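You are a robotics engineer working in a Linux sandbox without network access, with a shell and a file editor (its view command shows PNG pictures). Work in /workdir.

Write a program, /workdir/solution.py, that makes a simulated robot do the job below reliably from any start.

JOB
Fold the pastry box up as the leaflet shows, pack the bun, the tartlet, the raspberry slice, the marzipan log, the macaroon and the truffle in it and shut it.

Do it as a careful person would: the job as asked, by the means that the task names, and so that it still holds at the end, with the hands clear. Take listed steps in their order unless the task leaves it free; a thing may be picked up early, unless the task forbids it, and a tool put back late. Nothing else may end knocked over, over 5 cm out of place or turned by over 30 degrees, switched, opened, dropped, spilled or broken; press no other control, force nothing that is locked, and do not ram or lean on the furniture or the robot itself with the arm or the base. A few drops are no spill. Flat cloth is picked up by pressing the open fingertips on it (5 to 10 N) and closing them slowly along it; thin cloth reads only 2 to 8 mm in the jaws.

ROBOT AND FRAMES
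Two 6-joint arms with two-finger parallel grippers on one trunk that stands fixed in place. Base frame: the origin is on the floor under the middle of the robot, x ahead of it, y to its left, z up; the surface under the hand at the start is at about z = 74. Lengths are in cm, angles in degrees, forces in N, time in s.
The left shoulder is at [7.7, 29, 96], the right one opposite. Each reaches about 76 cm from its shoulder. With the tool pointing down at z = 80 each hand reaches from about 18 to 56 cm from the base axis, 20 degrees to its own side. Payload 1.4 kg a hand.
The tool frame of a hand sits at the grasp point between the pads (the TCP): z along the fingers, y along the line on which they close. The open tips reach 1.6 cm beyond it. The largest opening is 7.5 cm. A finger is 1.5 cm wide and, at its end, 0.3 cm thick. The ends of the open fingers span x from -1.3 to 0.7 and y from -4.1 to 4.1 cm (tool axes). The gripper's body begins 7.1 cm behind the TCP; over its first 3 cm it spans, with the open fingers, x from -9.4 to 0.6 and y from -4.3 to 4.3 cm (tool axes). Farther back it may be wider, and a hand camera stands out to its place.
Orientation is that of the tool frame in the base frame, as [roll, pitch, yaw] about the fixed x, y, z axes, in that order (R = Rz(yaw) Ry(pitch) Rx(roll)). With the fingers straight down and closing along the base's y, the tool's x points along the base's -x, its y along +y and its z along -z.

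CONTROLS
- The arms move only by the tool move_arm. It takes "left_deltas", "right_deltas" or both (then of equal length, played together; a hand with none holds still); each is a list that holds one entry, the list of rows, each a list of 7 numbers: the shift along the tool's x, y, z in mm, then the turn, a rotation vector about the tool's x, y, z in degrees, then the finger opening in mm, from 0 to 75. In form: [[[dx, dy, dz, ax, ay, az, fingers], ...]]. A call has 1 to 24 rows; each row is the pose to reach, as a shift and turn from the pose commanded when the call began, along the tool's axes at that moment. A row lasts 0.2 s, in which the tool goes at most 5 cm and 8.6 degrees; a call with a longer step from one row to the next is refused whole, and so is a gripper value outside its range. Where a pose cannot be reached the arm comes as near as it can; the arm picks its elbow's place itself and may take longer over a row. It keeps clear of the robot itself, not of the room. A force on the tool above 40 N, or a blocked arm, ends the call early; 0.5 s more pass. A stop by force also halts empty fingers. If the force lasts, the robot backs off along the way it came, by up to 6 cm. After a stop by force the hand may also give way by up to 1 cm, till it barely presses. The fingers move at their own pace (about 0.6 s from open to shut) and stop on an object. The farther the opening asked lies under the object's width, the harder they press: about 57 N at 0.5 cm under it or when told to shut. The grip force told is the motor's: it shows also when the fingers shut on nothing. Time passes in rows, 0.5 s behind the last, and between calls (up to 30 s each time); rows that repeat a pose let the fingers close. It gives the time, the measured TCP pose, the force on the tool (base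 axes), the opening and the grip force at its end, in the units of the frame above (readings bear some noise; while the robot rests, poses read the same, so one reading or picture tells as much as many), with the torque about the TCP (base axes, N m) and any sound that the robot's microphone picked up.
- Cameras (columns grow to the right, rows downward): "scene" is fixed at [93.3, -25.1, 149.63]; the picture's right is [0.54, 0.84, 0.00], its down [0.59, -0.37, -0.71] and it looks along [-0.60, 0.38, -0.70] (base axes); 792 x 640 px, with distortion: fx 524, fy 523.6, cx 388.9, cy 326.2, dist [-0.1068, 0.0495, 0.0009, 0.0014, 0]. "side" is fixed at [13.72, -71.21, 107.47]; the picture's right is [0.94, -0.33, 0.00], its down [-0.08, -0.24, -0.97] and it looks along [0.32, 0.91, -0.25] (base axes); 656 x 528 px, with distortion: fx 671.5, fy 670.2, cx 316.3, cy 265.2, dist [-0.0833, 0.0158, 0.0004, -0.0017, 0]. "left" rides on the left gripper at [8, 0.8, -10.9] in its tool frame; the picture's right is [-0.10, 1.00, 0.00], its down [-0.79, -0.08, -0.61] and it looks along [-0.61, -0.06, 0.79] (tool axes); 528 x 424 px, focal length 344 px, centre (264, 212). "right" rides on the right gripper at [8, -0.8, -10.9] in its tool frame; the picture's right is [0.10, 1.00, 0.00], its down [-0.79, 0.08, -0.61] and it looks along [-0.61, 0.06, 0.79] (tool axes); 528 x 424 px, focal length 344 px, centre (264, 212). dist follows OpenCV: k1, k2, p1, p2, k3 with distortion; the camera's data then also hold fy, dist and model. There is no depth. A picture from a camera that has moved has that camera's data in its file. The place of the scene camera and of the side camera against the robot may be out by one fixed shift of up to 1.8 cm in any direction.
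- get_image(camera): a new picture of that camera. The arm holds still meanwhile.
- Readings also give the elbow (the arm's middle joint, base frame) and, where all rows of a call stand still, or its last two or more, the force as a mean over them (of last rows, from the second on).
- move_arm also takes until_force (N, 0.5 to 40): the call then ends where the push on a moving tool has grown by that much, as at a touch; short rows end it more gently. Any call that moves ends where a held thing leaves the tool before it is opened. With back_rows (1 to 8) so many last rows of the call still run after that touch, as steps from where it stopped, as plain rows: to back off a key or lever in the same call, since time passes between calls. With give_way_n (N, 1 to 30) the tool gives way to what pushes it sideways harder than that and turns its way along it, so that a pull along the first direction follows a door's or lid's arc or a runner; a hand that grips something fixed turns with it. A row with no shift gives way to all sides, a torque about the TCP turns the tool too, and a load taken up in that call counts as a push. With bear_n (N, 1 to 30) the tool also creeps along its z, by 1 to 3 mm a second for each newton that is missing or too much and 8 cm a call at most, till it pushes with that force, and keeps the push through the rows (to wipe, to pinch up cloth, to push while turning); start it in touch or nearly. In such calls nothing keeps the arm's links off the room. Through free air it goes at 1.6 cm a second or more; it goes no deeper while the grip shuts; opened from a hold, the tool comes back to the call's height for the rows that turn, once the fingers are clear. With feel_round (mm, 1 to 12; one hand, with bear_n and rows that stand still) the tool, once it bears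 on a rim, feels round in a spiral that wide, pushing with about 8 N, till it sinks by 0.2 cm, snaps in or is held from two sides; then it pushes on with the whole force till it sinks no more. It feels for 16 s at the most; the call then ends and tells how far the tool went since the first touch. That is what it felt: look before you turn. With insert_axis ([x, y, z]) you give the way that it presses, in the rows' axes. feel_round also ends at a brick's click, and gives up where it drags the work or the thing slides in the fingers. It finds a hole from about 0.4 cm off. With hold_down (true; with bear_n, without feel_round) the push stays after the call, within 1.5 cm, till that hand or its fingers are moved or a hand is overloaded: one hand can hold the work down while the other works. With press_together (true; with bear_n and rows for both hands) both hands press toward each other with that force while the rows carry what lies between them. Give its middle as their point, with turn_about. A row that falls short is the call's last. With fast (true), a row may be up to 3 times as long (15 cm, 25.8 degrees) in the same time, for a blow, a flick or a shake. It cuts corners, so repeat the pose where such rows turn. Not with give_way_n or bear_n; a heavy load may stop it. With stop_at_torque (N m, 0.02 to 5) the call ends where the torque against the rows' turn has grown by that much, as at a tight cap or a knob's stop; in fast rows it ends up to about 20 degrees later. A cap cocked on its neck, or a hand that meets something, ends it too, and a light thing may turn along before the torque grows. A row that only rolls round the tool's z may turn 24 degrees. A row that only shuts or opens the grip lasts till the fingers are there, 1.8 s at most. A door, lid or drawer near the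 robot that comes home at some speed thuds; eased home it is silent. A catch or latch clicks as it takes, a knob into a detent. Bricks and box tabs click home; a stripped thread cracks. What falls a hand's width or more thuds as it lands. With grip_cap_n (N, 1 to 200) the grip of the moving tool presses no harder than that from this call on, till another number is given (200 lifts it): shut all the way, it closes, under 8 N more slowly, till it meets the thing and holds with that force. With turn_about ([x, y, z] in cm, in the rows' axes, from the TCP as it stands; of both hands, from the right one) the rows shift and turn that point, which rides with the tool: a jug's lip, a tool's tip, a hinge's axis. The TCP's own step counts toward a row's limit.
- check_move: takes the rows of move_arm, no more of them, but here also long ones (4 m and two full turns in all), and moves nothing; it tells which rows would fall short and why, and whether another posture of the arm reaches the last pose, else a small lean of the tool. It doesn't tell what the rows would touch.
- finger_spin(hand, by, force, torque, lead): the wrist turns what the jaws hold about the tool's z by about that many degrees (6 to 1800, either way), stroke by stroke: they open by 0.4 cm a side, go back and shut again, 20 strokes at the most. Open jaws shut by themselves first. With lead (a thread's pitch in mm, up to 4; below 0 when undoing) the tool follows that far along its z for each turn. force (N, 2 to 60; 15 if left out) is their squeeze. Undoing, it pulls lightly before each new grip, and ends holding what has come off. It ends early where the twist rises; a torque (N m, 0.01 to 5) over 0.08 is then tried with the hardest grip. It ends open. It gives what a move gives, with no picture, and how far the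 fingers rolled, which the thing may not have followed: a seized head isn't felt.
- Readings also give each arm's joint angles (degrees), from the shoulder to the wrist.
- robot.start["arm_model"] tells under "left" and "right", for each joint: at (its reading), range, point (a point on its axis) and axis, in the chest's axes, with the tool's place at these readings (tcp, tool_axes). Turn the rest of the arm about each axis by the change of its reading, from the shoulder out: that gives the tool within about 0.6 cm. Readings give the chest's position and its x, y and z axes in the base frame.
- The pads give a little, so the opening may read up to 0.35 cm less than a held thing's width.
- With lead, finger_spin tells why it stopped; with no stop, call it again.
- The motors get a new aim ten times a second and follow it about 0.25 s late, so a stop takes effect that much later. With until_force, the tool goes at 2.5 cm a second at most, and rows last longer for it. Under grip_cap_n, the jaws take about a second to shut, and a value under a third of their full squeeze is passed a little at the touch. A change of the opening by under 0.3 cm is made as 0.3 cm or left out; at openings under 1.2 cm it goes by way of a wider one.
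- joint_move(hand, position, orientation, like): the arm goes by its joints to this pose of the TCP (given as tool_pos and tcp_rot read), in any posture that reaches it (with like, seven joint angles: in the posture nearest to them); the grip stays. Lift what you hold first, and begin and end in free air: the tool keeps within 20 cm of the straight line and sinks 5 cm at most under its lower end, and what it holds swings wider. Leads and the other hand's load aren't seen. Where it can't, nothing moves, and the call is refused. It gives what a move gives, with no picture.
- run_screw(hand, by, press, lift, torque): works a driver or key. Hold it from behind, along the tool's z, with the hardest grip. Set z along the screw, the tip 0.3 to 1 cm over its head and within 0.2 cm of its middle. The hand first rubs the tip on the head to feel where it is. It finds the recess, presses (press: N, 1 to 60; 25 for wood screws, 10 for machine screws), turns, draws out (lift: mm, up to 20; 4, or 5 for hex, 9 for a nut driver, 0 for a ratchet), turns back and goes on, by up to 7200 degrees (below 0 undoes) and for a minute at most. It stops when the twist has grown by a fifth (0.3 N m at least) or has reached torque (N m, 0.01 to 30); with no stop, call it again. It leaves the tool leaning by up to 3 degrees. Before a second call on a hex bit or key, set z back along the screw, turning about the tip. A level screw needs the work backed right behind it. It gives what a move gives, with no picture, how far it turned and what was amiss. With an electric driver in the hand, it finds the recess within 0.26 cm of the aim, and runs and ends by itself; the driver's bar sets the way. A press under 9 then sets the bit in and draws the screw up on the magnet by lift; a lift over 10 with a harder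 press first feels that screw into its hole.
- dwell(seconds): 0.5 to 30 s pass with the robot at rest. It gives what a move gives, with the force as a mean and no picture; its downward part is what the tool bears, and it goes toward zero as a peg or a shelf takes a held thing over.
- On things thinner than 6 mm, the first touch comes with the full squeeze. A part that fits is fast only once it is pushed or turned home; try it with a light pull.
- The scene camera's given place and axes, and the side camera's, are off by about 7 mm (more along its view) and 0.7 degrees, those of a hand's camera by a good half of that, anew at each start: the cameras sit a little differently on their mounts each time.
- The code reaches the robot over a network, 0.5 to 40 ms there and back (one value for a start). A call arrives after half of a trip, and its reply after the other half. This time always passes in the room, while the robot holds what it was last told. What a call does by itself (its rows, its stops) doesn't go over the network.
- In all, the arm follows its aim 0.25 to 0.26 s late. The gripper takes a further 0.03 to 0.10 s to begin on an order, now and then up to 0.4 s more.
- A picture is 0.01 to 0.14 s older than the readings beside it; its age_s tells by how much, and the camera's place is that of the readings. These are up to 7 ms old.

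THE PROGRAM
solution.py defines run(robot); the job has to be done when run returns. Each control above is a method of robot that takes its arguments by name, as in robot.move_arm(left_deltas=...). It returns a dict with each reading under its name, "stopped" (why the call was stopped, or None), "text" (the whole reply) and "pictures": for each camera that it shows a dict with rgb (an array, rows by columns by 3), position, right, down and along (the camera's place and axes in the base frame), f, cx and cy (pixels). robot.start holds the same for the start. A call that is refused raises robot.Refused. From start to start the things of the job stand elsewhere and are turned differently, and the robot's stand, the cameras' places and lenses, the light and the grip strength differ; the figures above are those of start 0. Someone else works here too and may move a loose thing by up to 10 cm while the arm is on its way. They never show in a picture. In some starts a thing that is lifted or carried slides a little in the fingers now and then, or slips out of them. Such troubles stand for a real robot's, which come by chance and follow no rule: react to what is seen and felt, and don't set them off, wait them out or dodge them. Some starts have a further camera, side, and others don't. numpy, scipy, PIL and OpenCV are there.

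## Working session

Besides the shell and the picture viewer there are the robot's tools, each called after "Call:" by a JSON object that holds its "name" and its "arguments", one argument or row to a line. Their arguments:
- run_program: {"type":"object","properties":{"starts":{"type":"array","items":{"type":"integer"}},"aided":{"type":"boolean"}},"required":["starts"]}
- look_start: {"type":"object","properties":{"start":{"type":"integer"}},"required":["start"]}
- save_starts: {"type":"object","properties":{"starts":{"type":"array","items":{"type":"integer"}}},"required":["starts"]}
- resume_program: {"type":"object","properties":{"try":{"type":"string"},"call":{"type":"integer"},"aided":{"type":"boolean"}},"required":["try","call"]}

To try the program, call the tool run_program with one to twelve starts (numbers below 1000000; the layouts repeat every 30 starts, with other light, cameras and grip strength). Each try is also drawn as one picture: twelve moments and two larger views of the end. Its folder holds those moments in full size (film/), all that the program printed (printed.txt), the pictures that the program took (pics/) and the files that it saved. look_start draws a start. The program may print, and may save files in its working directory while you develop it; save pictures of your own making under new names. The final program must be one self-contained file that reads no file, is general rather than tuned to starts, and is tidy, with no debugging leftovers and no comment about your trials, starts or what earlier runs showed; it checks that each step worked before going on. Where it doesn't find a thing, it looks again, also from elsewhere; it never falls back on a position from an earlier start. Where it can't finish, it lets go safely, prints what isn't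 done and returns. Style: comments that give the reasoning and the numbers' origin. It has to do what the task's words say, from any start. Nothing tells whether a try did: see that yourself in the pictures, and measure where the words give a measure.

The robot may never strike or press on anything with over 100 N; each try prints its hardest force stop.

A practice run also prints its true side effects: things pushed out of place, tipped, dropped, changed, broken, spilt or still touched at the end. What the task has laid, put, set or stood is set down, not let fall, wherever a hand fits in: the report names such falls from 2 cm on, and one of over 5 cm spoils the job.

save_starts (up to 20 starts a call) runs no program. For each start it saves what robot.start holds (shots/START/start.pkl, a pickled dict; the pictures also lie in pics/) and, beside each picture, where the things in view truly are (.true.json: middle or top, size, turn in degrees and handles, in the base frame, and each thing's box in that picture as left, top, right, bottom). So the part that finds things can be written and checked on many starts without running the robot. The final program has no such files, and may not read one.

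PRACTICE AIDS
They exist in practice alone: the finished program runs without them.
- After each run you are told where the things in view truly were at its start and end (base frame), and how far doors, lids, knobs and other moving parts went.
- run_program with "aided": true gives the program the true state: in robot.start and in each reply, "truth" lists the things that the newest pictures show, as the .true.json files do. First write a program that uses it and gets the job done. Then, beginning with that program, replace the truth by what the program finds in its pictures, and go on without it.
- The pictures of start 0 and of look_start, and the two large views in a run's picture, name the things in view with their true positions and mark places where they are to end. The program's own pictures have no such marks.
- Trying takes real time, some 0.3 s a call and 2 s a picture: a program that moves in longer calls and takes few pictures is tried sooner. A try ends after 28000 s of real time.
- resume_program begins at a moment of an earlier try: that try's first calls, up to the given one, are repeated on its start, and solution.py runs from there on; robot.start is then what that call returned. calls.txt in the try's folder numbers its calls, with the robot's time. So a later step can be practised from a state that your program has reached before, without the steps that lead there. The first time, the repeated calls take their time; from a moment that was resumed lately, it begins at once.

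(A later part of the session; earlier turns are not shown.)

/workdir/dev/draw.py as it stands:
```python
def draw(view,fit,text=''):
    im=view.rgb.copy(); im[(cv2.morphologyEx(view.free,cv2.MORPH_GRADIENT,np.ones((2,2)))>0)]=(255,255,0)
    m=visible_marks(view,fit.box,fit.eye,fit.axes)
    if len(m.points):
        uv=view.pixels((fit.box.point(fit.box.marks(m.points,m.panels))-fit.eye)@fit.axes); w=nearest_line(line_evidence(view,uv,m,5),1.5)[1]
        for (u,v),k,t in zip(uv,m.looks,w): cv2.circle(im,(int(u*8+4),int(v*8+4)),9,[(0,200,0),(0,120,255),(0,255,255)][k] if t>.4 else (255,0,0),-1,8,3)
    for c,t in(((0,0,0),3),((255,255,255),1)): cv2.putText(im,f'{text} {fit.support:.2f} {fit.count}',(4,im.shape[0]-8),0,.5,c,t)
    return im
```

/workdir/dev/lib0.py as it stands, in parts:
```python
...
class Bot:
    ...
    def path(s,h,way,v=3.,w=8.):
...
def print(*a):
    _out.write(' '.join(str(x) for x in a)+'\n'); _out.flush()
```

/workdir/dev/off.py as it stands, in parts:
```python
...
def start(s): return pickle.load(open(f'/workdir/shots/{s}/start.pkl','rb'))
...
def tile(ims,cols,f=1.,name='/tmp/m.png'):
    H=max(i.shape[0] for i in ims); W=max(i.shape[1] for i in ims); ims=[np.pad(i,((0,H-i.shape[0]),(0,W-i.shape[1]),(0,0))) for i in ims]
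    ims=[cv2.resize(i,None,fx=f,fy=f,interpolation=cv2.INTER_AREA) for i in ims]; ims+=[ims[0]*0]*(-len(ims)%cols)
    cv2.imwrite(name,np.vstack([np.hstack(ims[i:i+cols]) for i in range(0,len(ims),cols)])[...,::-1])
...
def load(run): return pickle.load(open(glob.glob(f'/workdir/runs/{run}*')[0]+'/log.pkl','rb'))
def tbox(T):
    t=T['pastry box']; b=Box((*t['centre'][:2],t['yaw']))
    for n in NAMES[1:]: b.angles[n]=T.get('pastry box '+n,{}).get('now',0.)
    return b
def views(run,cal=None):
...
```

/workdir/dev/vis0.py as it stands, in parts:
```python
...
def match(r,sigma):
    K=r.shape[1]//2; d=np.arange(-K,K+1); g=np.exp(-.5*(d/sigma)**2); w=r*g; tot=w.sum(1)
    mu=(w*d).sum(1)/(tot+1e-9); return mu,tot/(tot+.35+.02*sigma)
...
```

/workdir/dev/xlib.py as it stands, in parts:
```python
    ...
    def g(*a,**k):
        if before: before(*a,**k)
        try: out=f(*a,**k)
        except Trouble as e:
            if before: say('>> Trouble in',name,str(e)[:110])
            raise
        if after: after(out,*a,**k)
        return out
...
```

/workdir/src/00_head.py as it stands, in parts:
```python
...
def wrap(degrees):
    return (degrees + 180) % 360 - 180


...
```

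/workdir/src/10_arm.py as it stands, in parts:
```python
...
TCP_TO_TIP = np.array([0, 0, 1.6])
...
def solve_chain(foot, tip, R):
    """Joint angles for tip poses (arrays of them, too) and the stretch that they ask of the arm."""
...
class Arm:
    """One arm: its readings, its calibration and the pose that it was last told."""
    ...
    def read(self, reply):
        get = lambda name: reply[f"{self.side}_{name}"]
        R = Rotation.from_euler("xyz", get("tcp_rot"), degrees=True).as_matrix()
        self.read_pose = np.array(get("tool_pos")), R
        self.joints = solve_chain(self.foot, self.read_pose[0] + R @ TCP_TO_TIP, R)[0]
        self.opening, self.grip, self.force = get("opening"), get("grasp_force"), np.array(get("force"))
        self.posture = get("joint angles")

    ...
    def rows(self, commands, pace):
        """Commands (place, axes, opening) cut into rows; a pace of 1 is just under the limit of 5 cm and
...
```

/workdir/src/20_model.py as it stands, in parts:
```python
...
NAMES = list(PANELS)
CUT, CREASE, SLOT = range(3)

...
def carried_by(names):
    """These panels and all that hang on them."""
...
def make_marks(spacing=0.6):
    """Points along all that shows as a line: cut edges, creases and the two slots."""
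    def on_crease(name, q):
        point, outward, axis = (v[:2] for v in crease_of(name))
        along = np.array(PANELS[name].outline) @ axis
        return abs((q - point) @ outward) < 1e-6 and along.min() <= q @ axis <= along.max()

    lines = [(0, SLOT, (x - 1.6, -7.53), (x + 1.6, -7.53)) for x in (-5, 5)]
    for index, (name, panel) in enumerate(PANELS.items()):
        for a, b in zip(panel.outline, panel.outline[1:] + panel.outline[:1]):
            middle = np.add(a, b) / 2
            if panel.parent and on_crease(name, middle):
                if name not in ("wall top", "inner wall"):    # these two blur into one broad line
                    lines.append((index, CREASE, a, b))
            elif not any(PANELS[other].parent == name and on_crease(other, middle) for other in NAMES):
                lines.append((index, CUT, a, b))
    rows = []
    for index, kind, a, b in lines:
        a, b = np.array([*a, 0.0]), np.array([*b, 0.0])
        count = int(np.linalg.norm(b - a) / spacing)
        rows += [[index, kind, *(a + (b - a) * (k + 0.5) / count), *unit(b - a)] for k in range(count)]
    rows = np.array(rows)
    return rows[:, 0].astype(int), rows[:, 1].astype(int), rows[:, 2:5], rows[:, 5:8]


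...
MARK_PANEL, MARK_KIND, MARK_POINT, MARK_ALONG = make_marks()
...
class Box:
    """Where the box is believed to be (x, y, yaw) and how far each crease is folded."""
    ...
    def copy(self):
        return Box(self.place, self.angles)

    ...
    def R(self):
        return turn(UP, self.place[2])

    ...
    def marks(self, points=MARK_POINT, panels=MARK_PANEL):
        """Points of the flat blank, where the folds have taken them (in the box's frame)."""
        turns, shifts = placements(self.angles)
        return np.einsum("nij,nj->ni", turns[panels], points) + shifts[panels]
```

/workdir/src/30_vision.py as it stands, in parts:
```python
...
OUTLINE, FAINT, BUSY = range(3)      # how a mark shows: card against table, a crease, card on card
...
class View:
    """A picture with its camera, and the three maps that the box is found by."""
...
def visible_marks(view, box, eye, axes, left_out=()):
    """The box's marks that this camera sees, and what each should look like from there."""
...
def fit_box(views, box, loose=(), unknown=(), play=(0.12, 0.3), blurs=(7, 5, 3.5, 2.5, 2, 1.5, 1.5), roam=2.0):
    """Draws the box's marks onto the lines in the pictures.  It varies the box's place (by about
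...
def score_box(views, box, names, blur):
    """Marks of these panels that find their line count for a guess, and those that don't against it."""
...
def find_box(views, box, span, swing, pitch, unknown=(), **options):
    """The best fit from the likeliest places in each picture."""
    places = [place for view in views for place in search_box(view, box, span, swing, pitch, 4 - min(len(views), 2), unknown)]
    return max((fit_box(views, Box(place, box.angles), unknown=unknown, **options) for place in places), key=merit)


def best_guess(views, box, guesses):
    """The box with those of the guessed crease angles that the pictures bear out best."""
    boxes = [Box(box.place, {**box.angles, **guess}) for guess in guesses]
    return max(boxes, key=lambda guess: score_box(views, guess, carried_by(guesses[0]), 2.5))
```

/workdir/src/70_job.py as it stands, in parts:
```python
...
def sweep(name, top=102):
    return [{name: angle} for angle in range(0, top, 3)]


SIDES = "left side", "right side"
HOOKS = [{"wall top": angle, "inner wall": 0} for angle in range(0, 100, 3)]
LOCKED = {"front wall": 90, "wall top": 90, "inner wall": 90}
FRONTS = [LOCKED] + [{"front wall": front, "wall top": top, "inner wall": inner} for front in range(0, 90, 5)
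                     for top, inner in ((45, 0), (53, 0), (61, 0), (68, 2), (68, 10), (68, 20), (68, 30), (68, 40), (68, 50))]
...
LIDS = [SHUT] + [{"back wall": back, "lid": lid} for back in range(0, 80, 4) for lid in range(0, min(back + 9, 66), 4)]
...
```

```bash
cd /workdir && ls runs | grep -E '^05[0-9]' | tr '\n' ' '; cut -c1-120 runs/057*/out.txt | head -40; echo; tail -22 runs/056*/out.txt | cut -c1-120;  awk '/^>> 838 shut/,/^>> 868 shut/' runs/065_start22/out.txt | cut -c1-110 | head -24
```

```text
050_start13 051_start13 052_start13 053_start13 054_start13 055_start13 056_start13 057_start13 058_start13 059_start13 500 l 0.5,-0.2,7.50 z27,-27 o0.00 g44 f-1,2,4 F=90 T=82 I=98 B=90 L=73 LF=81 rS=89 rFE=90 rBE=90 rW=90 lS=90 lFE=90 lBE=
501 r 0.1,-9.5,6.37 z-0,45 o0.00 g45 f-1,-0,-4
502 r 0.2,-7.0,6.78 z0,44 o0.00 g44 f-3,-4,1 B=90 L=74 LF=98
504 l 0.5,-0.8,6.56 z28,-27 o0.00 g45 f0,2,3 L=80 LF=96 @35.0,20.3,0.0 t0
505 r 0.2,-7.2,5.64 z0,44 o0.00 g45 f-0,-2,1
506 l 0.5,-1.0,5.75 z27,-27 o0.00 g44 f-1,1,3 L=86 LF=93
508 r 0.0,-9.8,6.14 z-0,45 o0.00 g45 f5,5,-2
509 l 0.5,-1.0,4.80 z27,-27 o0.00 g44 f-3,1,4 B=90 L=91 LF=89
510 l 0.5,-1.0,4.59 z29,-27 o0.00 g45 f-1,3,7 L=92 LF=88 @35.7,19.9,-1.0 t0
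512 l 0.5,-1.0,4.59 z29,-27 o0.00 g44 f-2,1,7
== MARK shut 512
513 l 0.0,-0.9,5.34 z27,-26 o0.00 g44 f2,2,-5 B=87 LF=88 @35.1,20.0,-1.0 t0
514 l -0.1,-0.7,10.35 z27,-26 o0.00 g45 f-0,-1,-3
515 l -0.0,-0.7,10.46 z27,-26 o0.00 g44 f0,-0,-2
516 l -0.0,-0.7,10.48 z27,-26 o0.00 g44 f0,-0,-1
517 l 0.0,-0.7,10.51 z27,-26 o0.00 g44 f0,-0,-1

491 l 0.2,22.0,9.88 z26,-44 o0.00 g45 f-1,-2,0 F=90 T=82 I=98 L=8 LF=81 rS=89 rFE=90 rBE=90 rW=90 lS=90 lFE=90 lBE=91 lW
== MARK up 491
492 r -0.1,-8.4,4.05 z-0,45 o0.00 g44 f-2,-2,2 @34.9,19.9,0.0 t0
494 l 0.3,8.2,13.85 z27,-35 o0.00 g44 f3,6,-1 B=83 L=13
495 l 0.6,4.8,12.89 z27,-32 o0.00 g44 f1,2,-1 B=90 L=22
496 l 0.5,2.8,11.71 z27,-30 o0.00 g45 f0,3,-1 L=38
497 l 0.6,1.2,10.23 z27,-28 o0.00 g44 f-1,3,4 L=52
498 l 0.6,0.4,8.97 z27,-27 o0.00 g45 f4,4,0 L=62
== MARK near 499
500 l 0.5,0.0,8.23 z27,-27 o0.00 g45 f-0,2,3 L=67
501 l 0.5,-0.2,7.56 z27,-27 o0.00 g44 f-2,2,3 L=72
>> 838 shut_lid 0 (-1, 0)
839 r -0.0,-10.6,7.76 z1,45 o0.00 g40 f-2,-1,1
841 r -0.2,-10.9,4.86 z1,45 o0.00 g40 f-0,1,3
842 r -0.4,-11.1,4.41 z-0,45 o0.00 g40 f1,-0,0
843 r -0.3,-9.4,3.94 z0,45 o0.00 g40 f-4,-3,-0
844 l -0.1,25.1,21.82 z27,-17 o0.00 g40 f1,-1,2
846 l -0.2,25.4,21.78 z27,-17 o0.00 g40 f0,-0,0
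847 l -0.5,21.4,11.54 z26,-43 o0.00 g40 f3,4,0
848 l 0.1,3.4,11.90 z27,-30 o0.00 g40 f2,4,2 L=34 @37.5,21.2,-0.1 t0
849 l 0.1,0.7,9.00 z28,-27 o0.00 g40 f-1,2,3 L=62
850 l 0.1,0.0,7.49 z28,-27 o0.00 g40 f-2,1,4 L=73
851 r -0.5,-9.2,6.32 z-0,45 o0.00 g40 f-1,-1,-2
852 r -0.1,-7.6,6.90 z-0,44 o0.00 g41 f-9,-9,3 L=75 LF=85 @37.5,21.9,-0.1 t0
853 l 0.1,-0.7,7.37 z28,-27 o0.00 g40 f-5,3,10
854 r -0.2,-8.0,5.88 z-0,43 o0.00 g40 f2,-3,1
855 l 0.1,-0.8,7.37 z31,-26 o0.00 g40 f-2,6,9 T=81 I=98 @38.8,21.9,-1.1 t0
856 r -1.4,-9.6,6.14 z-1,44 o0.00 g40 f4,2,-1 L=79 LF=71
857 l -0.0,-0.8,5.49 z31,-28 o0.00 g40 f-3,2,10 B=91 L=86 LF=32 @39.1,21.3,-1.1 t0
858 l -0.0,-0.8,5.49 z31,-28 o0.00 g40 f-2,2,10 LF=31
859 l -0.2,-0.9,5.95 z28,-27 o0.00 g40 f1,0,-1 I=97 L=85 LF=46 @38.0,21.5,-1.1 t0
860 r -0.3,-13.6,8.80 z-0,45 o0.00 g40 f-1,1,-2
861 l -0.7,0.0,10.26 z27,-26 o0.00 g39 f0,0,-2 L=66 LF=52 @37.7,20.9,-1.1 t0
862 r -12.0,-66.4,21.79 z-0,1 o0.00 g40 f1,-1,1 B=83
863 l -9.8,11.9,17.29 z13,-7 o0.00 g40 f1,-1,3 B=52 L=52 rBE=88 @37.7,20.4,-0.1 t0
```

```bash
cd /workdir && cat > dev/fr.py <<'E'
exec(open('/workdir/dev/off.py').read())
# joint lag in free-air moves: replay aims from the deltas
def series(run):
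    log=load(run); s=int(glob.glob(f'/workdir/runs/{run}*')[0].split('start')[-1])%30
    prev=None; aim={}; out={'left':[],'right':[]}
    A={h:Arm(h,start(s)) for h in('left','right')}
    for n,name,k,rep,st,T in log:
        if name in('get_image','check_move'): continue
        for a in A.values(): a.read(rep)
        if name=='joint_move':
            aim[k['hand']]=(np.array(k['position']),Rotation.from_euler('xyz',k['orientation'],degrees=True).as_matrix())
        if name=='move_arm':
            for h in A:
                if h+'_deltas' in k:
                    if h not in aim: continue
                    p0,R0=aim[h]; rows=k[h+'_deltas'][0]
                    P=[(p0,R0)]+[(p0+R0@np.array(r[:3])/10,R0@Rotation.from_rotvec(r[3:6],degrees=True).as_matrix()) for r in rows]
                    Q=np.array([solve_chain(A[h].foot,p+R@TCP_TO_TIP,R)[0] for p,R in P]); aim[h]=P[-1]
                    if not rep['stopped'] and A[h].read_pose[0][2]>84 and rows[-1][6]==0: out[h].append((n,Q,A[h].joints.copy()))
        if rep['stopped'] or 'out of reach' in rep['text']: aim={}
        if n==1 and not aim: pass
        if n==log[0][0]: aim=first(rep,k,A) 
    return out
def first(rep,k,A): return {}
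for run in sys.argv[1:]:
    o=series(run)
    for h in o:
        X_=[];
        for n,Q,q in o[h]:
            # signed travel since last reversal
            d=np.diff(Q,axis=0); s=np.zeros(6)
            for r in d: s=np.clip(s+r,-4,4)
            X_.append(np.r_[s,Q[-1]-q,d[-1]])
        if not X_: continue
        X_=np.array(X_); txt=''
        for j in range(6):
            a=X_[X_[:,j]>3.9,6+j]; b=X_[X_[:,j]<-3.9,6+j]
            if len(a)>1 and len(b)>1: txt+=f' j{j}: {a.mean():.2f}±{a.std():.2f}/{b.mean():.2f}±{b.std():.2f}'
        print(run,h,len(X_),txt)
E
python dev/fr.py 065_start22 065_start26 062_start22 062_start14 062_start26 062_start7
```

```text
065_start22 left 187  j0: 0.17±0.13/-0.24±0.29 j1: 0.37±0.17/-0.28±0.17 j2: 0.34±0.55/-0.37±0.19 j3: 0.26±0.22/0.09±2.06 j4: 0.17±0.39/-0.21±0.14 j5: 0.32±0.21/-0.31±0.17
065_start22 right 25  j0: 0.13±0.09/-0.12±0.09 j1: 0.33±0.09/-0.29±0.19 j2: 0.19±0.24/-0.35±0.16 j3: 0.23±0.19/-0.13±0.29 j4: 0.26±0.15/-0.26±0.15 j5: 0.30±0.15/-0.47±0.17
065_start26 left 27  j0: 0.21±0.19/-0.22±0.12 j1: 0.21±0.18/-0.37±0.18 j2: 0.32±0.21/-0.30±0.24 j4: 0.29±0.10/-0.25±0.14 j5: 0.30±0.14/-0.36±0.21
065_start26 right 9 
062_start14 left 64  j0: 0.12±0.16/-0.17±0.12 j1: 0.31±0.21/-0.36±0.21 j2: 0.28±0.32/-0.29±0.28 j3: 0.13±0.21/-0.18±0.32 j4: 0.29±0.10/-0.26±0.11 j5: 0.30±0.20/-0.30±0.20
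062_start14 right 1 
062_start26 left 45  j0: -0.07±0.34/-0.15±0.20 j1: 1.29±0.71/0.34±0.63 j2: -0.72±0.79/-1.43±0.90 j3: 0.85±0.62/0.31±0.61 j4: 0.16±0.24/-0.05±0.22 j5: 0.32±0.36/-0.12±0.37
062_start26 right 3 
062_start7 left 42  j0: 0.23±0.09/-0.16±0.11 j1: 0.19±0.16/-0.41±0.14 j2: 0.23±0.20/-0.29±0.19 j3: 0.26±0.13/-0.17±0.11 j4: 0.22±0.12/-0.24±0.07 j5: 0.21±0.18/-0.27±0.15
062_start7 right 3 
```

```bash
cd /workdir && cat > dev/lag.py <<'E'
exec(open('/workdir/dev/off.py').read())
run,a,b=sys.argv[1],int(sys.argv[2]),int(sys.argv[3])
log=load(run); s=int(glob.glob(f'/workdir/runs/{run}*')[0].split('start')[-1])%30
aim={}; A={h:Arm(h,start(s)) for h in('left','right')}
for n,name,k,rep,st,T in log:
    if name in('get_image','check_move'): continue
    for x in A.values(): x.read(rep)
    if name=='joint_move': aim[k['hand']]=(np.array(k['position']),Rotation.from_euler('xyz',k['orientation'],degrees=True).as_matrix())
    if name=='move_arm':
        for h in A:
            if h+'_deltas' in k and h in aim:
                p0,R0=aim[h]; rows=k[h+'_deltas'][0]
                P=[(p0,R0)]+[(p0+R0@np.array(r[:3])/10,R0@Rotation.from_rotvec(r[3:6],degrees=True).as_matrix()) for r in rows]
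                Q=np.array([solve_chain(A[h].foot,p+R@TCP_TO_TIP,R)[0] for p,R in P]); aim[h]=P[-1]
                if a<=n<=b: print(n,h[0],len(rows),'move',(Q[-1]-Q[0]).round(1),'lag',(Q[-1]-A[h].joints).round(1),(P[-1][0]+P[-1][1]@TCP_TO_TIP-A[h].read_pose[0]-A[h].read_pose[1]@TCP_TO_TIP).round(2),st['place'].round(1))
    if rep['stopped'] or 'out of reach' in rep['text']: aim={}
E
python dev/lag.py 065_start22 836 856; python dev/lag.py 065_start22 316 324;  python dev/lag.py 065_start22 744 751
```

```text
836 l 12 move [-11.2  -4.3  17.6 -16.5   8.   53.3] lag [-0.2  0.3  0.4 -0.3  0.1  0.3] [-0.12 -0.01 -0.35] [37.1 21.7 -0.7]
838 l 17 move [ 72.4   4.4 -14.3  16.4 -12.4 -61.7] lag [ 0.2  0.2  0.2 -0.3 -0.4 -0.1] [ 0.07 -0.01 -0.18] [37.3 21.9 -0.6]
839 r 23 move [ 71.6  40.5 -13.2 -57.8  34.9 -42. ] lag [-0.1  0.2  0.3 -0.2  0.4 -0.1] [-0.14 -0.1  -0.25] [37.3 21.9 -0.6]
841 r 2 move [-0.3  3.   1.9 -4.7  0.3  0.5] lag [-0.2  0.4  0.2 -0.2  0.5  0.2] [-0.1  -0.16 -0.35] [37.1 21.4 -0.4]
842 r 4 move [0. 0. 0. 0. 0. 0.] lag [ 0.  -0.1  0.  -0.2 -0.2 -0.1] [0.09 0.06 0.08] [37.1 21.4 -0.4]
843 r 3 move [ 1.8  3.  -3.9 -0.1 -0.9 -1.9] lag [ 0.2  0.4 -0.4 -0.1 -0.3 -0.3] [ 0.07  0.19 -0.15] [37.1 21.4 -0.4]
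844 l 9 move [  0.9  13.9 -13.  -10.2 -31.6 -33.9] lag [ 0.2  0.7 -0.2  0.1 -0.4 -0.4] [ 0.04  0.08 -0.28] [37.1 21.4 -0.4]
846 l 1 move [ 0.5 -0.1  0.2 -0.  -0.  -0. ] lag [ 0.2  0.4  0.1  0.  -0.4 -0.3] [-0.05  0.03 -0.24] [37.2 21.7  0.1]
847 l 10 move [  4.   21.3   4.7  -0.4 -21.6  -7.1] lag [-0.3 -0.5  0.1 -0.2 -0.4  0.4] [ 0.23 -0.17  0.31] [37.2 21.7  0.1]
848 l 24 move [-35.9 -34.2  41.4 -49.7  18.1  48.4] lag [-0.4 -0.1  0.6 -0.1 -0.5  0.3] [-0.41 -0.45 -0.14] [37.2 21.7  0.1]
849 l 4 move [ -7.7   2.9   4.5 -10.6   7.5   5.5] lag [-0.5  0.5  0.1  0.4  0.3  0.2] [-0.39 -0.21 -0.43] [37.2 21.7  0.1]
850 l 4 move [-1.3  2.7  1.5 -4.7  1.   1.1] lag [-0.3  0.5  0.1  0.4  0.2  0. ] [-0.37 -0.12 -0.4 ] [37.2 21.7  0.1]
851 r 3 move [-0.7 -4.  -0.3  5.   0.6  1.3] lag [-0.1 -0.2 -0.9  0.8  0.1 -0.2] [0.25 0.16 0.58] [37.2 21.7  0.1]
852 r 5 move [ 2.8  3.9 -7.2  1.8 -1.5 -2.9] lag [ 0.9  0.6 -0.7 -1.2  0.  -0.6] [-0.2   0.95 -0.03] [37.2 21.7  0.1]
853 l 2 move [-0.4  1.9  0.8 -2.9  0.2  0.4] lag [-0.7  2.2  0.4 -1.2  0.4  0.1] [-0.47 -0.3  -1.22] [37.2 21.7  0.1]
854 r 2 move [-0.1  1.2  0.7 -1.8  0.   0.1] lag [ 1.   0.9 -0.3 -2.9  0.3 -0.5] [-0.15  1.23 -0.23] [37.2 21.7  0.1]
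855 l 2 move [-0.2  1.7  0.6 -2.3  0.1  0.2] lag [-1.   2.5  1.   0.7  0.9  0. ] [-1.68 -0.32 -2.04] [37.2 21.7  0.1]
856 r 5 move [-2.7 -4.6  6.7 -0.5  1.4  2.8] lag [-0.1 -0.4  0.2 -0.4  0.4  0.1] [0.08 0.07 0.35] [37.2 21.7  0.1]
316 l 7 move [ 0.   7.8  2.5 -5.4  8.1 -1.7] lag [-0.2  4.7  1.7 -2.   6.8 -1.5] [-1.49  2.68 -3.88] [37.2 22.1 -1.8]
317 r 17 move [ 61.1  30.    5.8 -62.4  41.6 -33.1] lag [-0.1  0.4  0.3 -0.5  0.2 -0. ] [-0.07 -0.08 -0.35] [37.2 22.1 -1.8]
319 r 2 move [ 0.   6.6  2.4 -9.2 -0.1 -0.3] lag [ 0.   0.2  0.6 -0.8  0.1 -0.4] [-0.18 -0.03 -0.26] [37. 22. -2.]
320 r 4 move [0. 0. 0. 0. 0. 0.] lag [-0.  -0.  -0.3  0.3  0.1  0.3] [0.06 0.02 0.09] [37. 22. -2.]
321 r 14 move [ 4.6  6.9 -4.3 -5.1 -2.7 -4.4] lag [ 0.4  0.9 -0.4 -1.  -0.9 -0.1] [ 0.14  0.23 -0.64] [37. 22. -2.]
322 r 24 move [ 5.5 -2.8 -8.2  4.4 -0.9 -6.3] lag [ 0.9  0.2 -1.2 -2.2  1.  -0.6] [0.27 1.44 0.92] [37. 22. -2.]
324 r 8 move [-8.5 -9.8 10.2  7.6  2.9  9. ] lag [-0.2 -0.5  0.2  0.   0.3  0.2] [ 0.05 -0.09  0.31] [37. 22. -2.]
744 l 8 move [ -3.9  34.5 -13.5 -17.1  -7.  -29. ] lag [-0.2  0.4  0.5 -0.4 -0.1 -0.2] [-0.04 -0.24 -0.43] [38.7 22.   7.4]
746 l 1 move [ 0.1  0.5  3.7 -4.3 -0.   0.4] lag [-0.1  0.3  0.6 -0.6 -0.1  0. ] [-0.11 -0.17 -0.41] [38.4 21.7  7.9]
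747 l 4 move [0. 0. 0. 0. 0. 0.] lag [-0.2  0.2 -0.3 -0.1 -0.1  0.1] [ 0.19 -0.03 -0.06] [38.4 21.7  7.9]
748 l 6 move [-0.7  3.9  3.6 -7.5 -0.   0.7] lag [-0.2  0.4 -0.1 -0.  -0.   0.2] [ 0.03 -0.13 -0.22] [38.4 21.7  7.9]
749 l 21 move [-44.8 -11.9  -8.6  35.3  52.2  52.8] lag [-0.5  0.3 -0.5  0.9 -0.2  1.3] [-0.05 -0.39  0.02] [38.4 21.7  7.9]
751 l 10 move [ 16.2  -9.9   7.9 -15.7 -16.1 -23.8] lag [-0.  -0.3 -0.2  0.1 -0.3  0. ] [ 0.11 -0.1   0.21] [38.4 21.7  7.9]
```

```bash
cd /workdir && cat src/30_vision.py; cat dev/draw.py
```

```text
# ---------------------------------------------------------------------------------- seeing the box

OUTLINE, FAINT, BUSY = range(3)      # how a mark shows: card against table, a crease, card on card
Marks = namedtuple("Marks", "points panels normals looks scale")
# A fit holds the first camera with what is known of its pose, the standard errors of the place and
# the loose creases, the marks found and sought on each panel, and the share found of all sought.
Fit = namedtuple("Fit", "box eye axes information doubt found support count")


def sample(image, pixels):
    pixels = pixels.astype(np.float32)
    return cv2.remap(image, pixels[..., 0], pixels[..., 1], cv2.INTER_LINEAR, borderValue=0)


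class View:
    """A picture with its camera, and the three maps that the box is found by."""

    def __init__(self, picture, arm=None, others=(), mount=None):
        """`arm` carries the camera, `others` may be in its way, and `mount` is a fixed camera's true pose."""
        self.picture, self.rgb = picture, picture["rgb"]
        if arm:
            (self.eye, self.axes), self.joints, self.tip = arm.camera(), arm.joints, arm.pose()[0]
        else:
            u, _, vt = np.linalg.svd(np.array([picture[k] for k in ("right", "down", "along")], float).T)
            self.eye, self.axes = mount or (np.array(picture["position"], float), u @ vt)    # the given axes are rounded
        self.free = self.clear_of_arms(arm, others)
        image = self.rgb.astype(np.float32) + 4
        smooth = cv2.GaussianBlur(image, (0, 0), 0.9)
        # log(red / blue) ignores light and shade; card stands about 0.27 above the table in it.
        self.tan = np.log(smooth[..., 0] / smooth[..., 2])
        self.light = np.log(cv2.GaussianBlur(image.mean(2), (0, 0), 0.6))
        # The flutes in a cut edge show as dark dashes, which make the picture busy there.
        slopes = cv2.Sobel(self.light, -1, 1, 0) ** 2 + cv2.Sobel(self.light, -1, 0, 1) ** 2
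        self.busy = np.sqrt(cv2.GaussianBlur(slopes, (0, 0), 1.3)) / 8

    def clear_of_arms(self, rider, others):
        """1 where no part of the robot is in the way.  A hand's body fills the last quarter of its own picture."""
        mask = np.zeros(self.rgb.shape[:2], np.uint8)
        parts = [part for arm in others for part in arm.parts()] + [grid((0, PLATFORM[0]), (-42, 42), (88, PLATFORM[1]))]
        if rider:
            mask[int(0.77 * len(mask)):] = 1
            parts += rider.parts()[:2]
        for part in parts:
            part = part[(part - self.eye) @ self.axes[:, 2] > 2]
            if len(part) > 2:
                cv2.fillConvexPoly(mask, cv2.convexHull(np.int32(self.project(part))), 1)
        return 1 - cv2.dilate(mask, np.ones((17, 17), np.uint8)).astype(np.float32)

    def pixels(self, Q):
        """Pixels of points given in the camera's own axes."""
        depth, p = np.maximum(Q[..., 2], 1e-3), self.picture
        x, y = Q[..., 0] / depth, Q[..., 1] / depth
        if "dist" in p:
            k1, k2, p1, p2, k3 = p["dist"]
            r2 = np.minimum(x * x + y * y, 1.3)           # the polynomial holds only within the picture
            gain = 1 + r2 * (k1 + r2 * (k2 + r2 * k3))
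            x, y = x * gain + 2 * p1 * x * y + p2 * (r2 + 2 * x * x), y * gain + p1 * (r2 + 2 * y * y) + 2 * p2 * x * y
        return np.stack([p["f"] * x + p["cx"] - 0.5, p.get("fy", p["f"]) * y + p["cy"] - 0.5], -1)

    def project(self, points):
        return self.pixels((points - self.eye) @ self.axes)


def outline_of(box, eye):
    """The marks, the way off each across the line of sight, and whether a ray passing just there meets
    no panel, which makes the mark part of the outline (all in the box's frame)."""
    turns, shifts = placements(box.angles)
    P, along = box.marks(), np.einsum("nij,nj->ni", turns[MARK_PANEL], MARK_ALONG)
    beside = np.cross(along, P - eye)
    beside *= (np.sign((beside * np.cross(along, turns[MARK_PANEL, :, 2])).sum(1)) / np.linalg.norm(beside, axis=1))[:, None]
    return P, beside, np.isinf(ray_hits(eye, P + 0.6 * beside, turns, shifts).min(0))


def visible_marks(view, box, eye, axes, left_out=()):
    """The box's marks that this camera sees, and what each should look like from there."""
    eye, axes = (eye - box.origin) @ box.R, box.R.T @ axes
    turns, shifts = placements(box.angles)
    P, _, alone = outline_of(box, eye)
    along, normal = np.einsum("nij,nj->ni", turns[MARK_PANEL], MARK_ALONG), turns[MARK_PANEL, :, 2]
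    project = lambda points: view.pixels((points - eye) @ axes)
    uv, distance = project(P), np.linalg.norm(P - eye, axis=1)
    scale = view.picture["f"] / distance                                   # pixels to the cm
    run = project(P + 0.1 * along) - uv
    length = np.linalg.norm(run, axis=1) + 1e-9
    normals = np.c_[run[:, 1], -run[:, 0]] / length[:, None]
    across = ((project(P + 0.1 * np.cross(along, normal)) - uv) * normals).sum(1)
    normals *= np.where(across < 0, -1, 1)[:, None]
    facing = np.sign(((eye - P) * normal).sum(1))

    hits = ray_hits(eye, P + normal * (facing * HALF_CARD)[:, None], turns, shifts)
    hits[MARK_PANEL, np.arange(len(P))] = np.inf
    seen = (hits.min(0) > 1 - 0.45 / distance) & (length > 0.03 * scale) & (sample(view.free, uv[None])[0] > 0.9)
    flat = np.array([abs(box.angles[name]) < 12 for name in NAMES])[MARK_PANEL]
    seen &= (MARK_KIND != CREASE) | (flat & (facing > 0) & (abs(across) > 0.04 * scale))
    seen &= ~np.isin(MARK_PANEL, left_out)

    looks = np.where(MARK_KIND == CUT, np.where(alone, OUTLINE, BUSY), np.where(MARK_KIND == CREASE, FAINT, BUSY))
    outer_face = np.sign(((project(P + 0.1 * normal) - uv) * normals).sum(1))
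    lift = HALF_CARD * np.where(looks == OUTLINE, outer_face, np.where(MARK_KIND == CUT, 0, facing))
    return Marks(*(a[seen] for a in (MARK_POINT + np.outer(lift, UP), MARK_PANEL, normals, looks, scale)))


def line_evidence(view, uv, marks, reach):
    """How much each pixel within reach along each mark's normal looks like that mark, 0 to 1."""
    pad = 9
    offsets = np.arange(-reach - pad, reach + pad + 1)
    line = uv[:, None] + offsets[None, :, None] * marks.normals[:, None]
    sideways = (0.12 * marks.scale[:, None] * np.c_[-marks.normals[:, 1], marks.normals[:, 0]])[:, None]
    strip = lambda image: sum(sample(image, line + k * sideways) for k in range(-2, 3)) / 5
    at = lambda a, k: a[:, pad + k:a.shape[1] - pad + k]

    tan, busy, light = strip(view.tan), strip(view.busy), cv2.blur(strip(view.light), (3, 1))
    step = (at(tan, -2) + at(tan, -1) / 2 - at(tan, 1) / 2 - at(tan, 2)) / 1.5
    width = np.clip(np.round(0.4 * marks.scale), 2, 7).astype(int)[:, None]      # half a crease's width
    columns = np.arange(pad, len(offsets) - pad)[None]
    dip = np.minimum(*(np.take_along_axis(light, columns + s * width, 1) for s in (1, -1))) - at(light, 0)
    dashes = at(busy, 0) - np.minimum(at(busy, -5), at(busy, 5)) / 2
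    # Each is scaled by about half of what a true line gives; a dip over 0.2 is a slot, not a crease.
    strength = np.choose(marks.looks[:, None], [step / 0.15, np.where(dip < 0.2, dip / 0.06, 0), dashes / 0.045])
    strength = (np.maximum(strength, 0) ** 2).astype(np.float32)
    peak = cv2.dilate(strength, np.ones((1, 7), np.uint8))
    free = cv2.erode(strip(view.free), np.ones((1, 7), np.uint8))
    return strength ** 2 / ((1 + peak) * (peak + 1e-6)) * (at(free, 0) > 0.95)


def nearest_line(evidence, blur):
    """The offset of the line within about `blur` pixels of each mark, and the trust in it."""
    offsets = np.arange(evidence.shape[1]) - evidence.shape[1] // 2
    weights = evidence * np.exp(-0.5 * (offsets / blur) ** 2)
    total = weights.sum(1)
    return (weights * offsets).sum(1) / (total + 1e-9), total / (total + 0.35 + 0.02 * blur)


def fit_box(views, box, loose=(), unknown=(), play=(0.12, 0.3), blurs=(7, 5, 3.5, 2.5, 2, 1.5, 1.5), roam=2.0):
    """Draws the box's marks onto the lines in the pictures.  It varies the box's place (by about
    `roam` cm), the loose creases and, by `play` (cm, degrees), each camera.  What hangs on an unknown
    crease is left out."""
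    own = 3 + len(loose)
    spread = np.r_[[roam, roam, 3 * roam], np.full(len(loose), 15.0), np.tile(np.repeat(play, 3), len(views))]
    left_out = [NAMES.index(name) for name in carried_by(unknown)]

    def varied(x, k):
        other = Box(box.place + x[:3], box.angles)
        other.angles.update({name: box.angles[name] + change for name, change in zip(loose, x[3:])})
        view, (shift, tilt) = views[k], x[own + 6 * k:][:6].reshape(2, 3)
        pivot, R = view.eye + 16 * view.axes[:, 2], turn(tilt, 1)             # about the fingertips
        return other, pivot + shift + R @ (view.eye - pivot), R @ view.axes

    def pixels(x, k, marks):
        other, eye, axes = varied(x, k)
        return views[k].pixels((other.point(other.marks(marks.points, marks.panels)) - eye) @ axes)

    x = np.zeros(len(spread))
    for blur in blurs:
        information, pull, found = np.zeros((len(x), len(x))), np.zeros(len(x)), np.zeros((len(NAMES), 2))
        for k, view in enumerate(views):
            marks = visible_marks(view, *varied(x, k), left_out)
            if not len(marks.points):
                continue
            uv, J = pixels(x, k, marks), np.zeros((len(marks.points), len(x)))
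            offsets, trust = nearest_line(line_evidence(view, uv, marks, int(3 * blur) + 1), blur)
            for i in (*range(own), *range(own + 6 * k, own + 6 * k + 6)):
                J[:, i] = ((pixels(x + 0.01 * np.eye(len(x))[i], k, marks) - uv) * marks.normals).sum(1) / 0.01
            weights = trust * np.array([1, 0.5, 0.4])[marks.looks] / (2 * blur ** 2)
            information, pull = information + J.T @ (J * weights[:, None]), pull + J.T @ (weights * offsets)
            np.add.at(found, marks.panels, np.c_[trust > 0.4, np.ones(len(trust))])
        x = x + np.linalg.solve(information + np.diag(spread ** -2), pull - x / spread ** 2)
    doubt = np.sqrt(np.diag(np.linalg.inv(information + np.diag(spread ** -2))))[:own]
    hit, count = found.sum(0)
    return Fit(*varied(x, 0), information[own:own + 6, own:own + 6], doubt, found, hit / max(count, 20), count)


def score_box(views, box, names, blur):
    """Marks of these panels that find their line count for a guess, and those that don't against it."""
    score = 0.0
    for view in views:
        marks = visible_marks(view, box, view.eye, view.axes, [k for k, name in enumerate(NAMES) if name not in names])
        if len(marks.points):
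            uv = view.project(box.point(box.marks(marks.points, marks.panels)))
            trust = nearest_line(line_evidence(view, uv, marks, int(3 * blur)), blur)[1]
            score += ((trust - 0.35) * np.array([1, 0.4, 0.7])[marks.looks]).sum()
    return score


def search_box(view, box, span, swing, pitch, keep=3, unknown=()):
    """The likeliest places within span (cm) and swing (degrees), on a grid of that pitch: those where
    card colour lies inside the box's outline and table colour outside it."""
    eye = (view.eye - box.origin) @ box.R if swing < 90 else 100 * UP
    P, beside, alone = outline_of(box, eye)
    chosen = alone & (MARK_KIND == CUT) & ~np.isin(MARK_PANEL, [NAMES.index(name) for name in carried_by(unknown)])
    chosen = np.flatnonzero(chosen)[::max(1, int(1.5 * pitch))]
    P, out = P[chosen], beside[chosen] * 0.9 * pitch
    shifts = grid(*[np.arange(-span, span + 0.01, pitch)] * 2, [0.0]).astype(np.float32)
    yaws, scores = box.place[2] + np.arange(-swing, swing + 0.01, 3 * pitch), []
    for yaw in yaws:
        inner, outer = (view.project((box.origin + (P + s * out) @ turn(UP, yaw).T).astype(np.float32) + shifts[:, None])
                        for s in (-1, 1))
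        step = sample(view.tan, inner) - sample(view.tan, outer)
        shade = sample(view.light, inner) - sample(view.light, outer)
        like = np.exp(-((step - 0.28) / 0.14) ** 2) * (shade > -0.9) * (shade < 0.25)
        scores.append(((like - 0.25) * sample(view.free, inner) * sample(view.free, outer)).sum(1))
    scores, places = np.array(scores), []
    for _ in range(keep):
        i, k = np.unravel_index(scores.argmax(), scores.shape)
        places.append([*(box.place[:2] + shifts[k, :2]), yaws[i]])
        scores[np.ix_(abs(wrap(yaws - yaws[i])) < 8 * pitch, abs(shifts - shifts[k]).max(1) < 2.5 * pitch)] = -np.inf
    return places


def merit(fit):
    return fit.count * (fit.support - 0.45)


def find_box(views, box, span, swing, pitch, unknown=(), **options):
    """The best fit from the likeliest places in each picture."""
    places = [place for view in views for place in search_box(view, box, span, swing, pitch, 4 - min(len(views), 2), unknown)]
    return max((fit_box(views, Box(place, box.angles), unknown=unknown, **options) for place in places), key=merit)


def best_guess(views, box, guesses):
    """The box with those of the guessed crease angles that the pictures bear out best."""
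    boxes = [Box(box.place, {**box.angles, **guess}) for guess in guesses]
    return max(boxes, key=lambda guess: score_box(views, guess, carried_by(guesses[0]), 2.5))


def draw(view,fit,text=''):
    im=view.rgb.copy(); im[(cv2.morphologyEx(view.free,cv2.MORPH_GRADIENT,np.ones((2,2)))>0)]=(255,255,0)
    m=visible_marks(view,fit.box,fit.eye,fit.axes)
    if len(m.points):
        uv=view.pixels((fit.box.point(fit.box.marks(m.points,m.panels))-fit.eye)@fit.axes); w=nearest_line(line_evidence(view,uv,m,5),1.5)[1]
        for (u,v),k,t in zip(uv,m.looks,w): cv2.circle(im,(int(u*8+4),int(v*8+4)),9,[(0,200,0),(0,120,255),(0,255,255)][k] if t>.4 else (255,0,0),-1,8,3)
    for c,t in(((0,0,0),3),((255,255,255),1)): cv2.putText(im,f'{text} {fit.support:.2f} {fit.count}',(4,im.shape[0]-8),0,.5,c,t)
    return im
```

```bash
cd /workdir && cat > dev/lk.py <<'E'
exec(open('/workdir/dev/off.py').read())
def look_views(run,n):
    "the hand views of the look that ended at call n, the belief before it and the true box (in the left arm's frame)"
    d=glob.glob(f'/workdir/runs/{run}*')[0]; log=load(run)
    off=pickle.loads(list(pickle.load(open(d+'/marks.pkl','rb')).values())[0][1])['offset']
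    vs=[(m,v,b) for m,c,v,b,a in views(run) if n-4<=m<=n and c=='left'][-2:]
    st=[e for e in log if e[0]==n][0][4]; tb=vs[-1][2]; tb.place=tb.place+off
    return [v for _,v,_ in vs],Box(st['place'],st['angles']),tb
if __name__=='__main__':
    ims=[]
    for n in sys.argv[2:]:
        vs,b,tb=look_views(sys.argv[1],int(n))
        fit=fit_box(vs,tb)
        for v in vs: ims.append(draw(v,fit_box([v],fit.box,roam=.01),n+' true')[:330])
    tile(ims,2)
E
python dev/lk.py 065_start22 385 415 543
```

```text
(no output)
```

View /tmp/m.png

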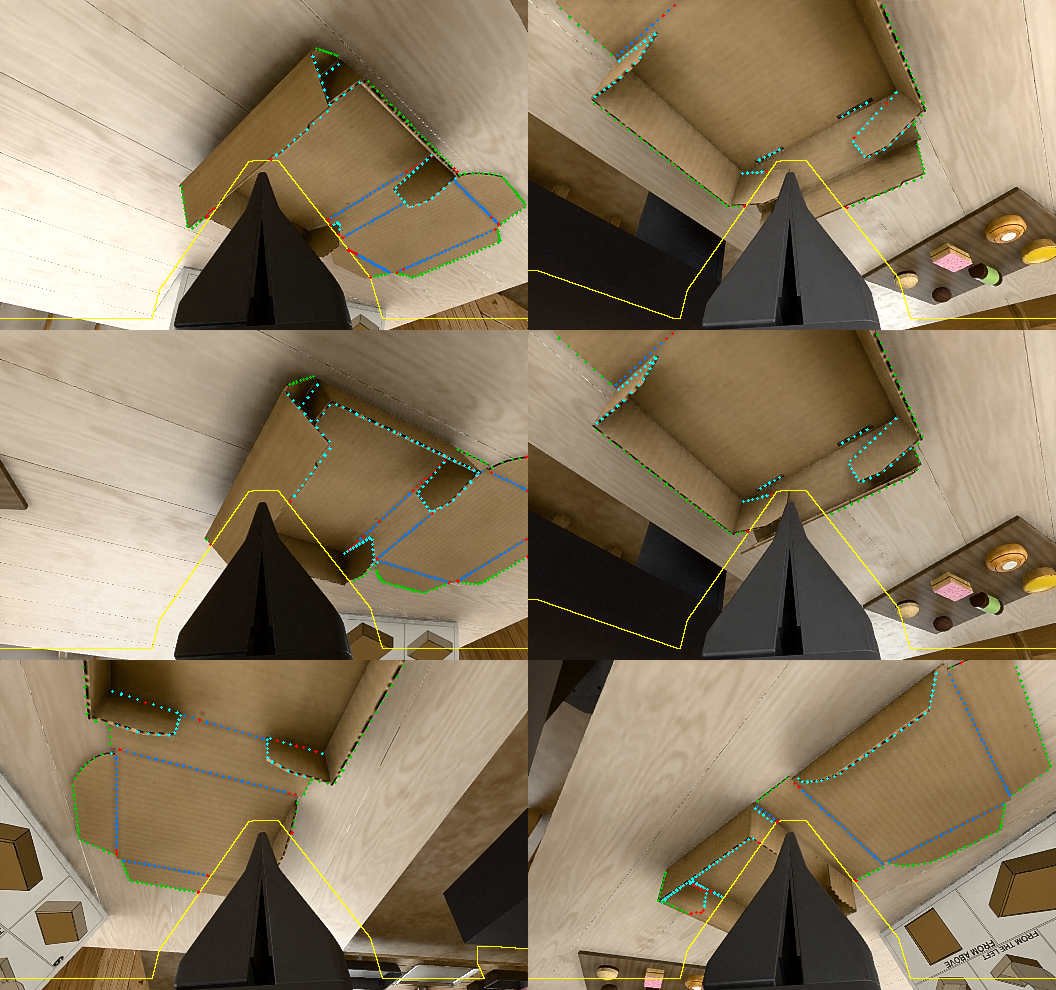

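```bash
cd /workdir && cat > dev/looks.py <<'E'
# builds /tmp/looks/*.pkl from runs: python dev/looks.py 062 065
exec(open('/workdir/dev/off.py').read())
os.makedirs('/workdir/looks',exist_ok=True)
LONG={'F':'front wall','T':'wall top','I':'inner wall','B':'back wall','L':'lid','LF':'lid flap','rS':'right side','lS':'left side','rFE':'right front ear','lFE':'left front ear','rBE':'right back ear','lBE':'left back ear','rW':'right lid wing','lW':'left lid wing'}
for pre in sys.argv[1:]:
  for d in sorted(glob.glob(f'/workdir/runs/{pre}*')):
    run=os.path.basename(d); log=load(run); M=pickle.load(open(d+'/marks.pkl','rb'))
    if not M: continue
    off=pickle.loads(list(M.values())[0][1])['offset']; s=int(run.split('start')[-1])%30
    A={h:Arm(h,start(s)) for h in('left','right')}; pics={}
    for n,name,k,rep,st,T in log:
        if name=='get_image' and k['camera']=='left' and st: pics[n]=(rep['pictures']['left'],{h:dict(a.__dict__,calibration=st['cal'][h=='right']) for h,a in A.items()},st,T)
        elif 'left_tool_pos' in rep:
            for a in A.values(): a.read(rep)
    stage='start'
    for l in open(d+'/out.txt'):
        if l.startswith('== MARK'): stage=l.split()[2]
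        m=re.match(r'>> (\d+) look @',l)
        if not m: continue
        n=int(m[1]); ns=[k for k in pics if n-4<=k<=n][-2:]
        if len(ns)<2: continue
        names=[LONG[x] for x in re.findall(r' (\w+)=',l)]
        tb=tbox(pics[ns[-1]][3]); tb.place=tb.place+off; st=pics[ns[0]][2]
        pickle.dump(dict(pics=[pics[k][:2] for k in ns],belief=(st['place'],st['angles']),truth=(tb.place,tb.angles),stage=stage,names=names),open(f'/workdir/looks/{run}_{n:04d}.pkl','wb'))
E
python dev/looks.py 062 065; ls looks | wc -l; du -sh looks runs; df -h /workdir | tail -1
python - <<'E'
import re
p='/workdir/src/20_model.py'; s=open(p).read()
s=s.replace("CUT, CREASE, SLOT = range(3)","CUT, CREASE, RIM, SLOT = range(4)      # the rim's two creases lie too close to be told apart while flat")
s=s.replace('''                if name not in ("wall top", "inner wall"):    # these two blur into one broad line
                    lines.append((index, CREASE, a, b))
''','''                lines.append((index, RIM if name in ("wall top", "inner wall") else CREASE, a, b))
''')
open(p,'w').write(s)
p='/workdir/src/30_vision.py'; s=open(p).read()
s=s.replace('''    seen &= (MARK_KIND != CREASE) | (flat & (facing > 0) & (abs(across) > 0.04 * scale))
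    seen &= ~np.isin(MARK_PANEL, left_out)

    looks = np.where(MARK_KIND == CUT, np.where(alone, OUTLINE, BUSY), np.where(MARK_KIND == CREASE, FAINT, BUSY))
''','''    # A crease shows while it lies flat, and as a part of the outline once it is folded.
    alone &= (MARK_KIND == CUT) | ~flat
    seen &= alone | np.isin(MARK_KIND, (CUT, SLOT)) | ((MARK_KIND == CREASE) & flat & (facing > 0) & (abs(across) > 0.04 * scale))
    seen &= ~np.isin(MARK_PANEL, left_out)

    looks = np.where(alone, OUTLINE, np.where(MARK_KIND == CREASE, FAINT, BUSY))
''')
s=s.replace('''def score_box(views, box, names, blur):
    """Marks of these panels that find their line count for a guess, and those that don't against it."""
    score = 0.0
    for view in views:
        marks = visible_marks(view, box, view.eye, view.axes, [k for k, name in enumerate(NAMES) if name not in names])
''','''def score_box(views, box, unknown, blur):
    """Marks that find their line count for a guess, and those that don't against it."""
    score = 0.0
    for view in views:
        marks = visible_marks(view, box, view.eye, view.axes, [NAMES.index(name) for name in carried_by(unknown)])
''')
s=s[:s.index('def best_guess')]+'''def best_guess(views, box, guesses, unknown):
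    """The box with those crease angles that the pictures bear out best.  The three likeliest of the
    guesses, if they are unlike each other, are refined before they are compared."""
    names = [name for name in guesses[0] if all(name in guess for guess in guesses)]
    boxes = sorted((Box(box.place, {**box.angles, **guess}) for guess in guesses), key=lambda guess: -score_box(views, guess, unknown, 3))
    likely = []
    for guess in boxes:
        if len(likely) < 3 and all(abs(guess.marks() - other.marks()).max() > 0.9 for other in likely):
            likely.append(guess)
    refined = [fit_box(views, guess, names, unknown, (0.01, 0.01), (4, 3, 2), 0.1).box for guess in likely]
    return max(refined, key=lambda guess: score_box(views, guess, unknown, 2))


def make_out(views, box, guesses):
    """Fits the box's place, and for each list of guesses the angles of the creases that all of them name."""
    groups = [[name for name in group[0] if all(name in guess for guess in group)] for group in guesses]
    creases = sum(groups, [])
    fit = fit_box(views, box, unknown=creases)
    if fit.support < 0.65:
        fit = max(fit, find_box(views, box, 6, 18, 0.7, creases), key=merit)
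    box = fit.box
    if fit.support < 0.5:
        return fit
    for k, group in enumerate(guesses):
        box = best_guess(views, box, group, sum(groups[k + 1:], []))
    return fit_box(views, box, creases, blurs=(4, 3, 2, 1.5, 1.5), roam=0.5)


'''
open(p,'w').write(s)
p='/workdir/src/70_job.py'; s=open(p).read()
s=s.replace('''LOCKED = {"front wall": 90, "wall top": 90, "inner wall": 90}
FRONTS = [LOCKED] + [{''','''LOCKED = {"front wall": 90, "wall top": 82, "inner wall": 98, **dict.fromkeys((*SIDES, "left front ear", "right front ear"), 90)}
FRONTS = [LOCKED] + [{''')
open(p,'w').write(s)
E
cat > dev/t10.py <<'E'
exec(open('/workdir/dev/off.py').read())
SH={'front wall':'F','wall top':'T','inner wall':'I','back wall':'B','lid':'L','lid flap':'LF','right side':'rS','left side':'lS','right front ear':'rFE','left front ear':'lFE','right back ear':'rBE','left back ear':'lBE','right lid wing':'rW','left lid wing':'lW'}
def case(f):
    d=pickle.load(open(f,'rb')); vs=[]
    for pic,arms in d['pics']:
        A={}
        for h in arms: A[h]=Arm.__new__(Arm); A[h].__dict__.update(arms[h])
        vs.append(View(pic,A['left'],[A['right']]))
    b=Box(*d['belief']); t=Box(*d['truth']); N=d['names']; st=d['stage']
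    if 'front wall' in N: G=[FRONTS]
    elif st=='ears' and 'wall top' in N: G=[HOOKS]
    elif 'back wall' in N: G=[LIDS]
    elif st in('front','wings'): G=[sweep(n) for n in N if 'lid' in n]
    elif st in('flap','back'): G=[]
    else: G=[sweep(n,112 if 'ear' in n else 102) for n in N]
    if st in('front','wings','flap','back'): b.angles.update(LOCKED)
    return vs,b,t,G
def one(f):
    vs,b,t,G=case(f); t0=time.time(); fit=make_out(vs,b,G); e=fit.box.place-t.place; e[2]=wrap(e[2]); ns=[n for g in G for n in g[-1]]
    worst=max([abs(fit.box.angles[n]-t.angles[n]) for n in ns]+[0])
    return worst,f'{os.path.basename(f)[:-4]} err {e.round(1)} '+' '.join(f'{SH[n]}={fit.box.angles[n]:.0f}/{t.angles[n]:.0f}' for n in ns)+f' s{fit.support:.2f} {time.time()-t0:.1f}s',e,fit.support
if __name__=='__main__':
    from multiprocessing import Pool
    cv2.setNumThreads(1)
    fs=sorted(sum([glob.glob(f'/workdir/looks/{p}*') for p in sys.argv[1:] or ['']],[]))
    with Pool(2) as p: R=p.map(one,fs)
    for w,txt,e,s in R:
        if w>4 or abs(e[:2]).max()>.35 or s<.7: print(txt)
    print(len(R),'rms',np.sqrt(np.mean([r[2]**2 for r in R],0)),'median worst',np.median([r[0] for r in R]),'support',np.median([r[3] for r in R]))
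E
export OMP_NUM_THREADS=1 OPENBLAS_NUM_THREADS=1; time python dev/t10.py
```

```text
165
213M	looks
1.7G	runs
/dev/vda        252G  3.6G   78G   5% /
062_start14_0485 err [ 0.   0.1 -0.7] T=11/16 I=2/-1 s0.83 1.3s
062_start14_0508 err [ 0.1  0.  -0.4] T=11/18 I=5/0 s0.83 1.1s
062_start7_0130 err [-0.1  0.1 -0.5] lS=6/12 s0.89 1.0s
062_start7_0150 err [-0.   0.1  0.2] lS=11/21 s0.87 1.0s
062_start7_0164 err [-0.3 -0.2 -1.1] lS=43/56 s0.75 1.0s
065_start22_0331 err [ 0.  -0.2 -0.7] T=37/44 I=12/5 s0.91 1.6s
065_start22_0366 err [-0.  -0.1 -0.6] F=23/24 T=65/60 I=1/4 s0.93 3.7s
065_start22_0415 err [ 0.1 -0.   0. ] F=51/54 T=31/61 I=54/18 s0.93 3.0s
065_start22_0450 err [ 0.1 -0.2 -1. ] F=93/90 T=43/80 I=126/98 s0.90 3.1s
065_start22_0514 err [-0.2 -0.1 -0.1] lW=64/56 s0.93 1.0s
065_start22_0867 err [-0.2  0.4 -0.9] B=56/52 L=49/52 s0.84 3.7s
065_start22_0906 err [ 0.5  1.7 -0.4] B=72/52 L=36/53 s0.84 3.7s
065_start22_0962 err [-0.  -0.1 -0.7] B=24/13 L=76/77 s0.83 5.8s
065_start26_0060 err [ 0.1 -0.1  0.2] lS=48/57 s0.89 1.1s
165 rms [0.11 0.16 0.47] median worst 1.4633772310444435 support 0.9066901408450704
real	1m43.646s
user	3m3.838s
sys	0m0.673s
```

```bash
cd /workdir && cat > dev/t11.py <<'E'
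import sys; A_=sys.argv[1:]; __name__='x'
exec(open('/workdir/dev/t10.py').read())
ims=[]
for p in A_:
    vs,b,t,G=case(glob.glob(f'/workdir/looks/{p}*')[0]); fit=make_out(vs,b,G)
    for v in vs: ims.append(draw(v,fit_box([v],fit.box,roam=.01),p)[:330])
tile(ims,2)
E
python dev/t11.py 062_start7_0164 065_start26_0060 062_start7_0150
```

```text
(no output)
```

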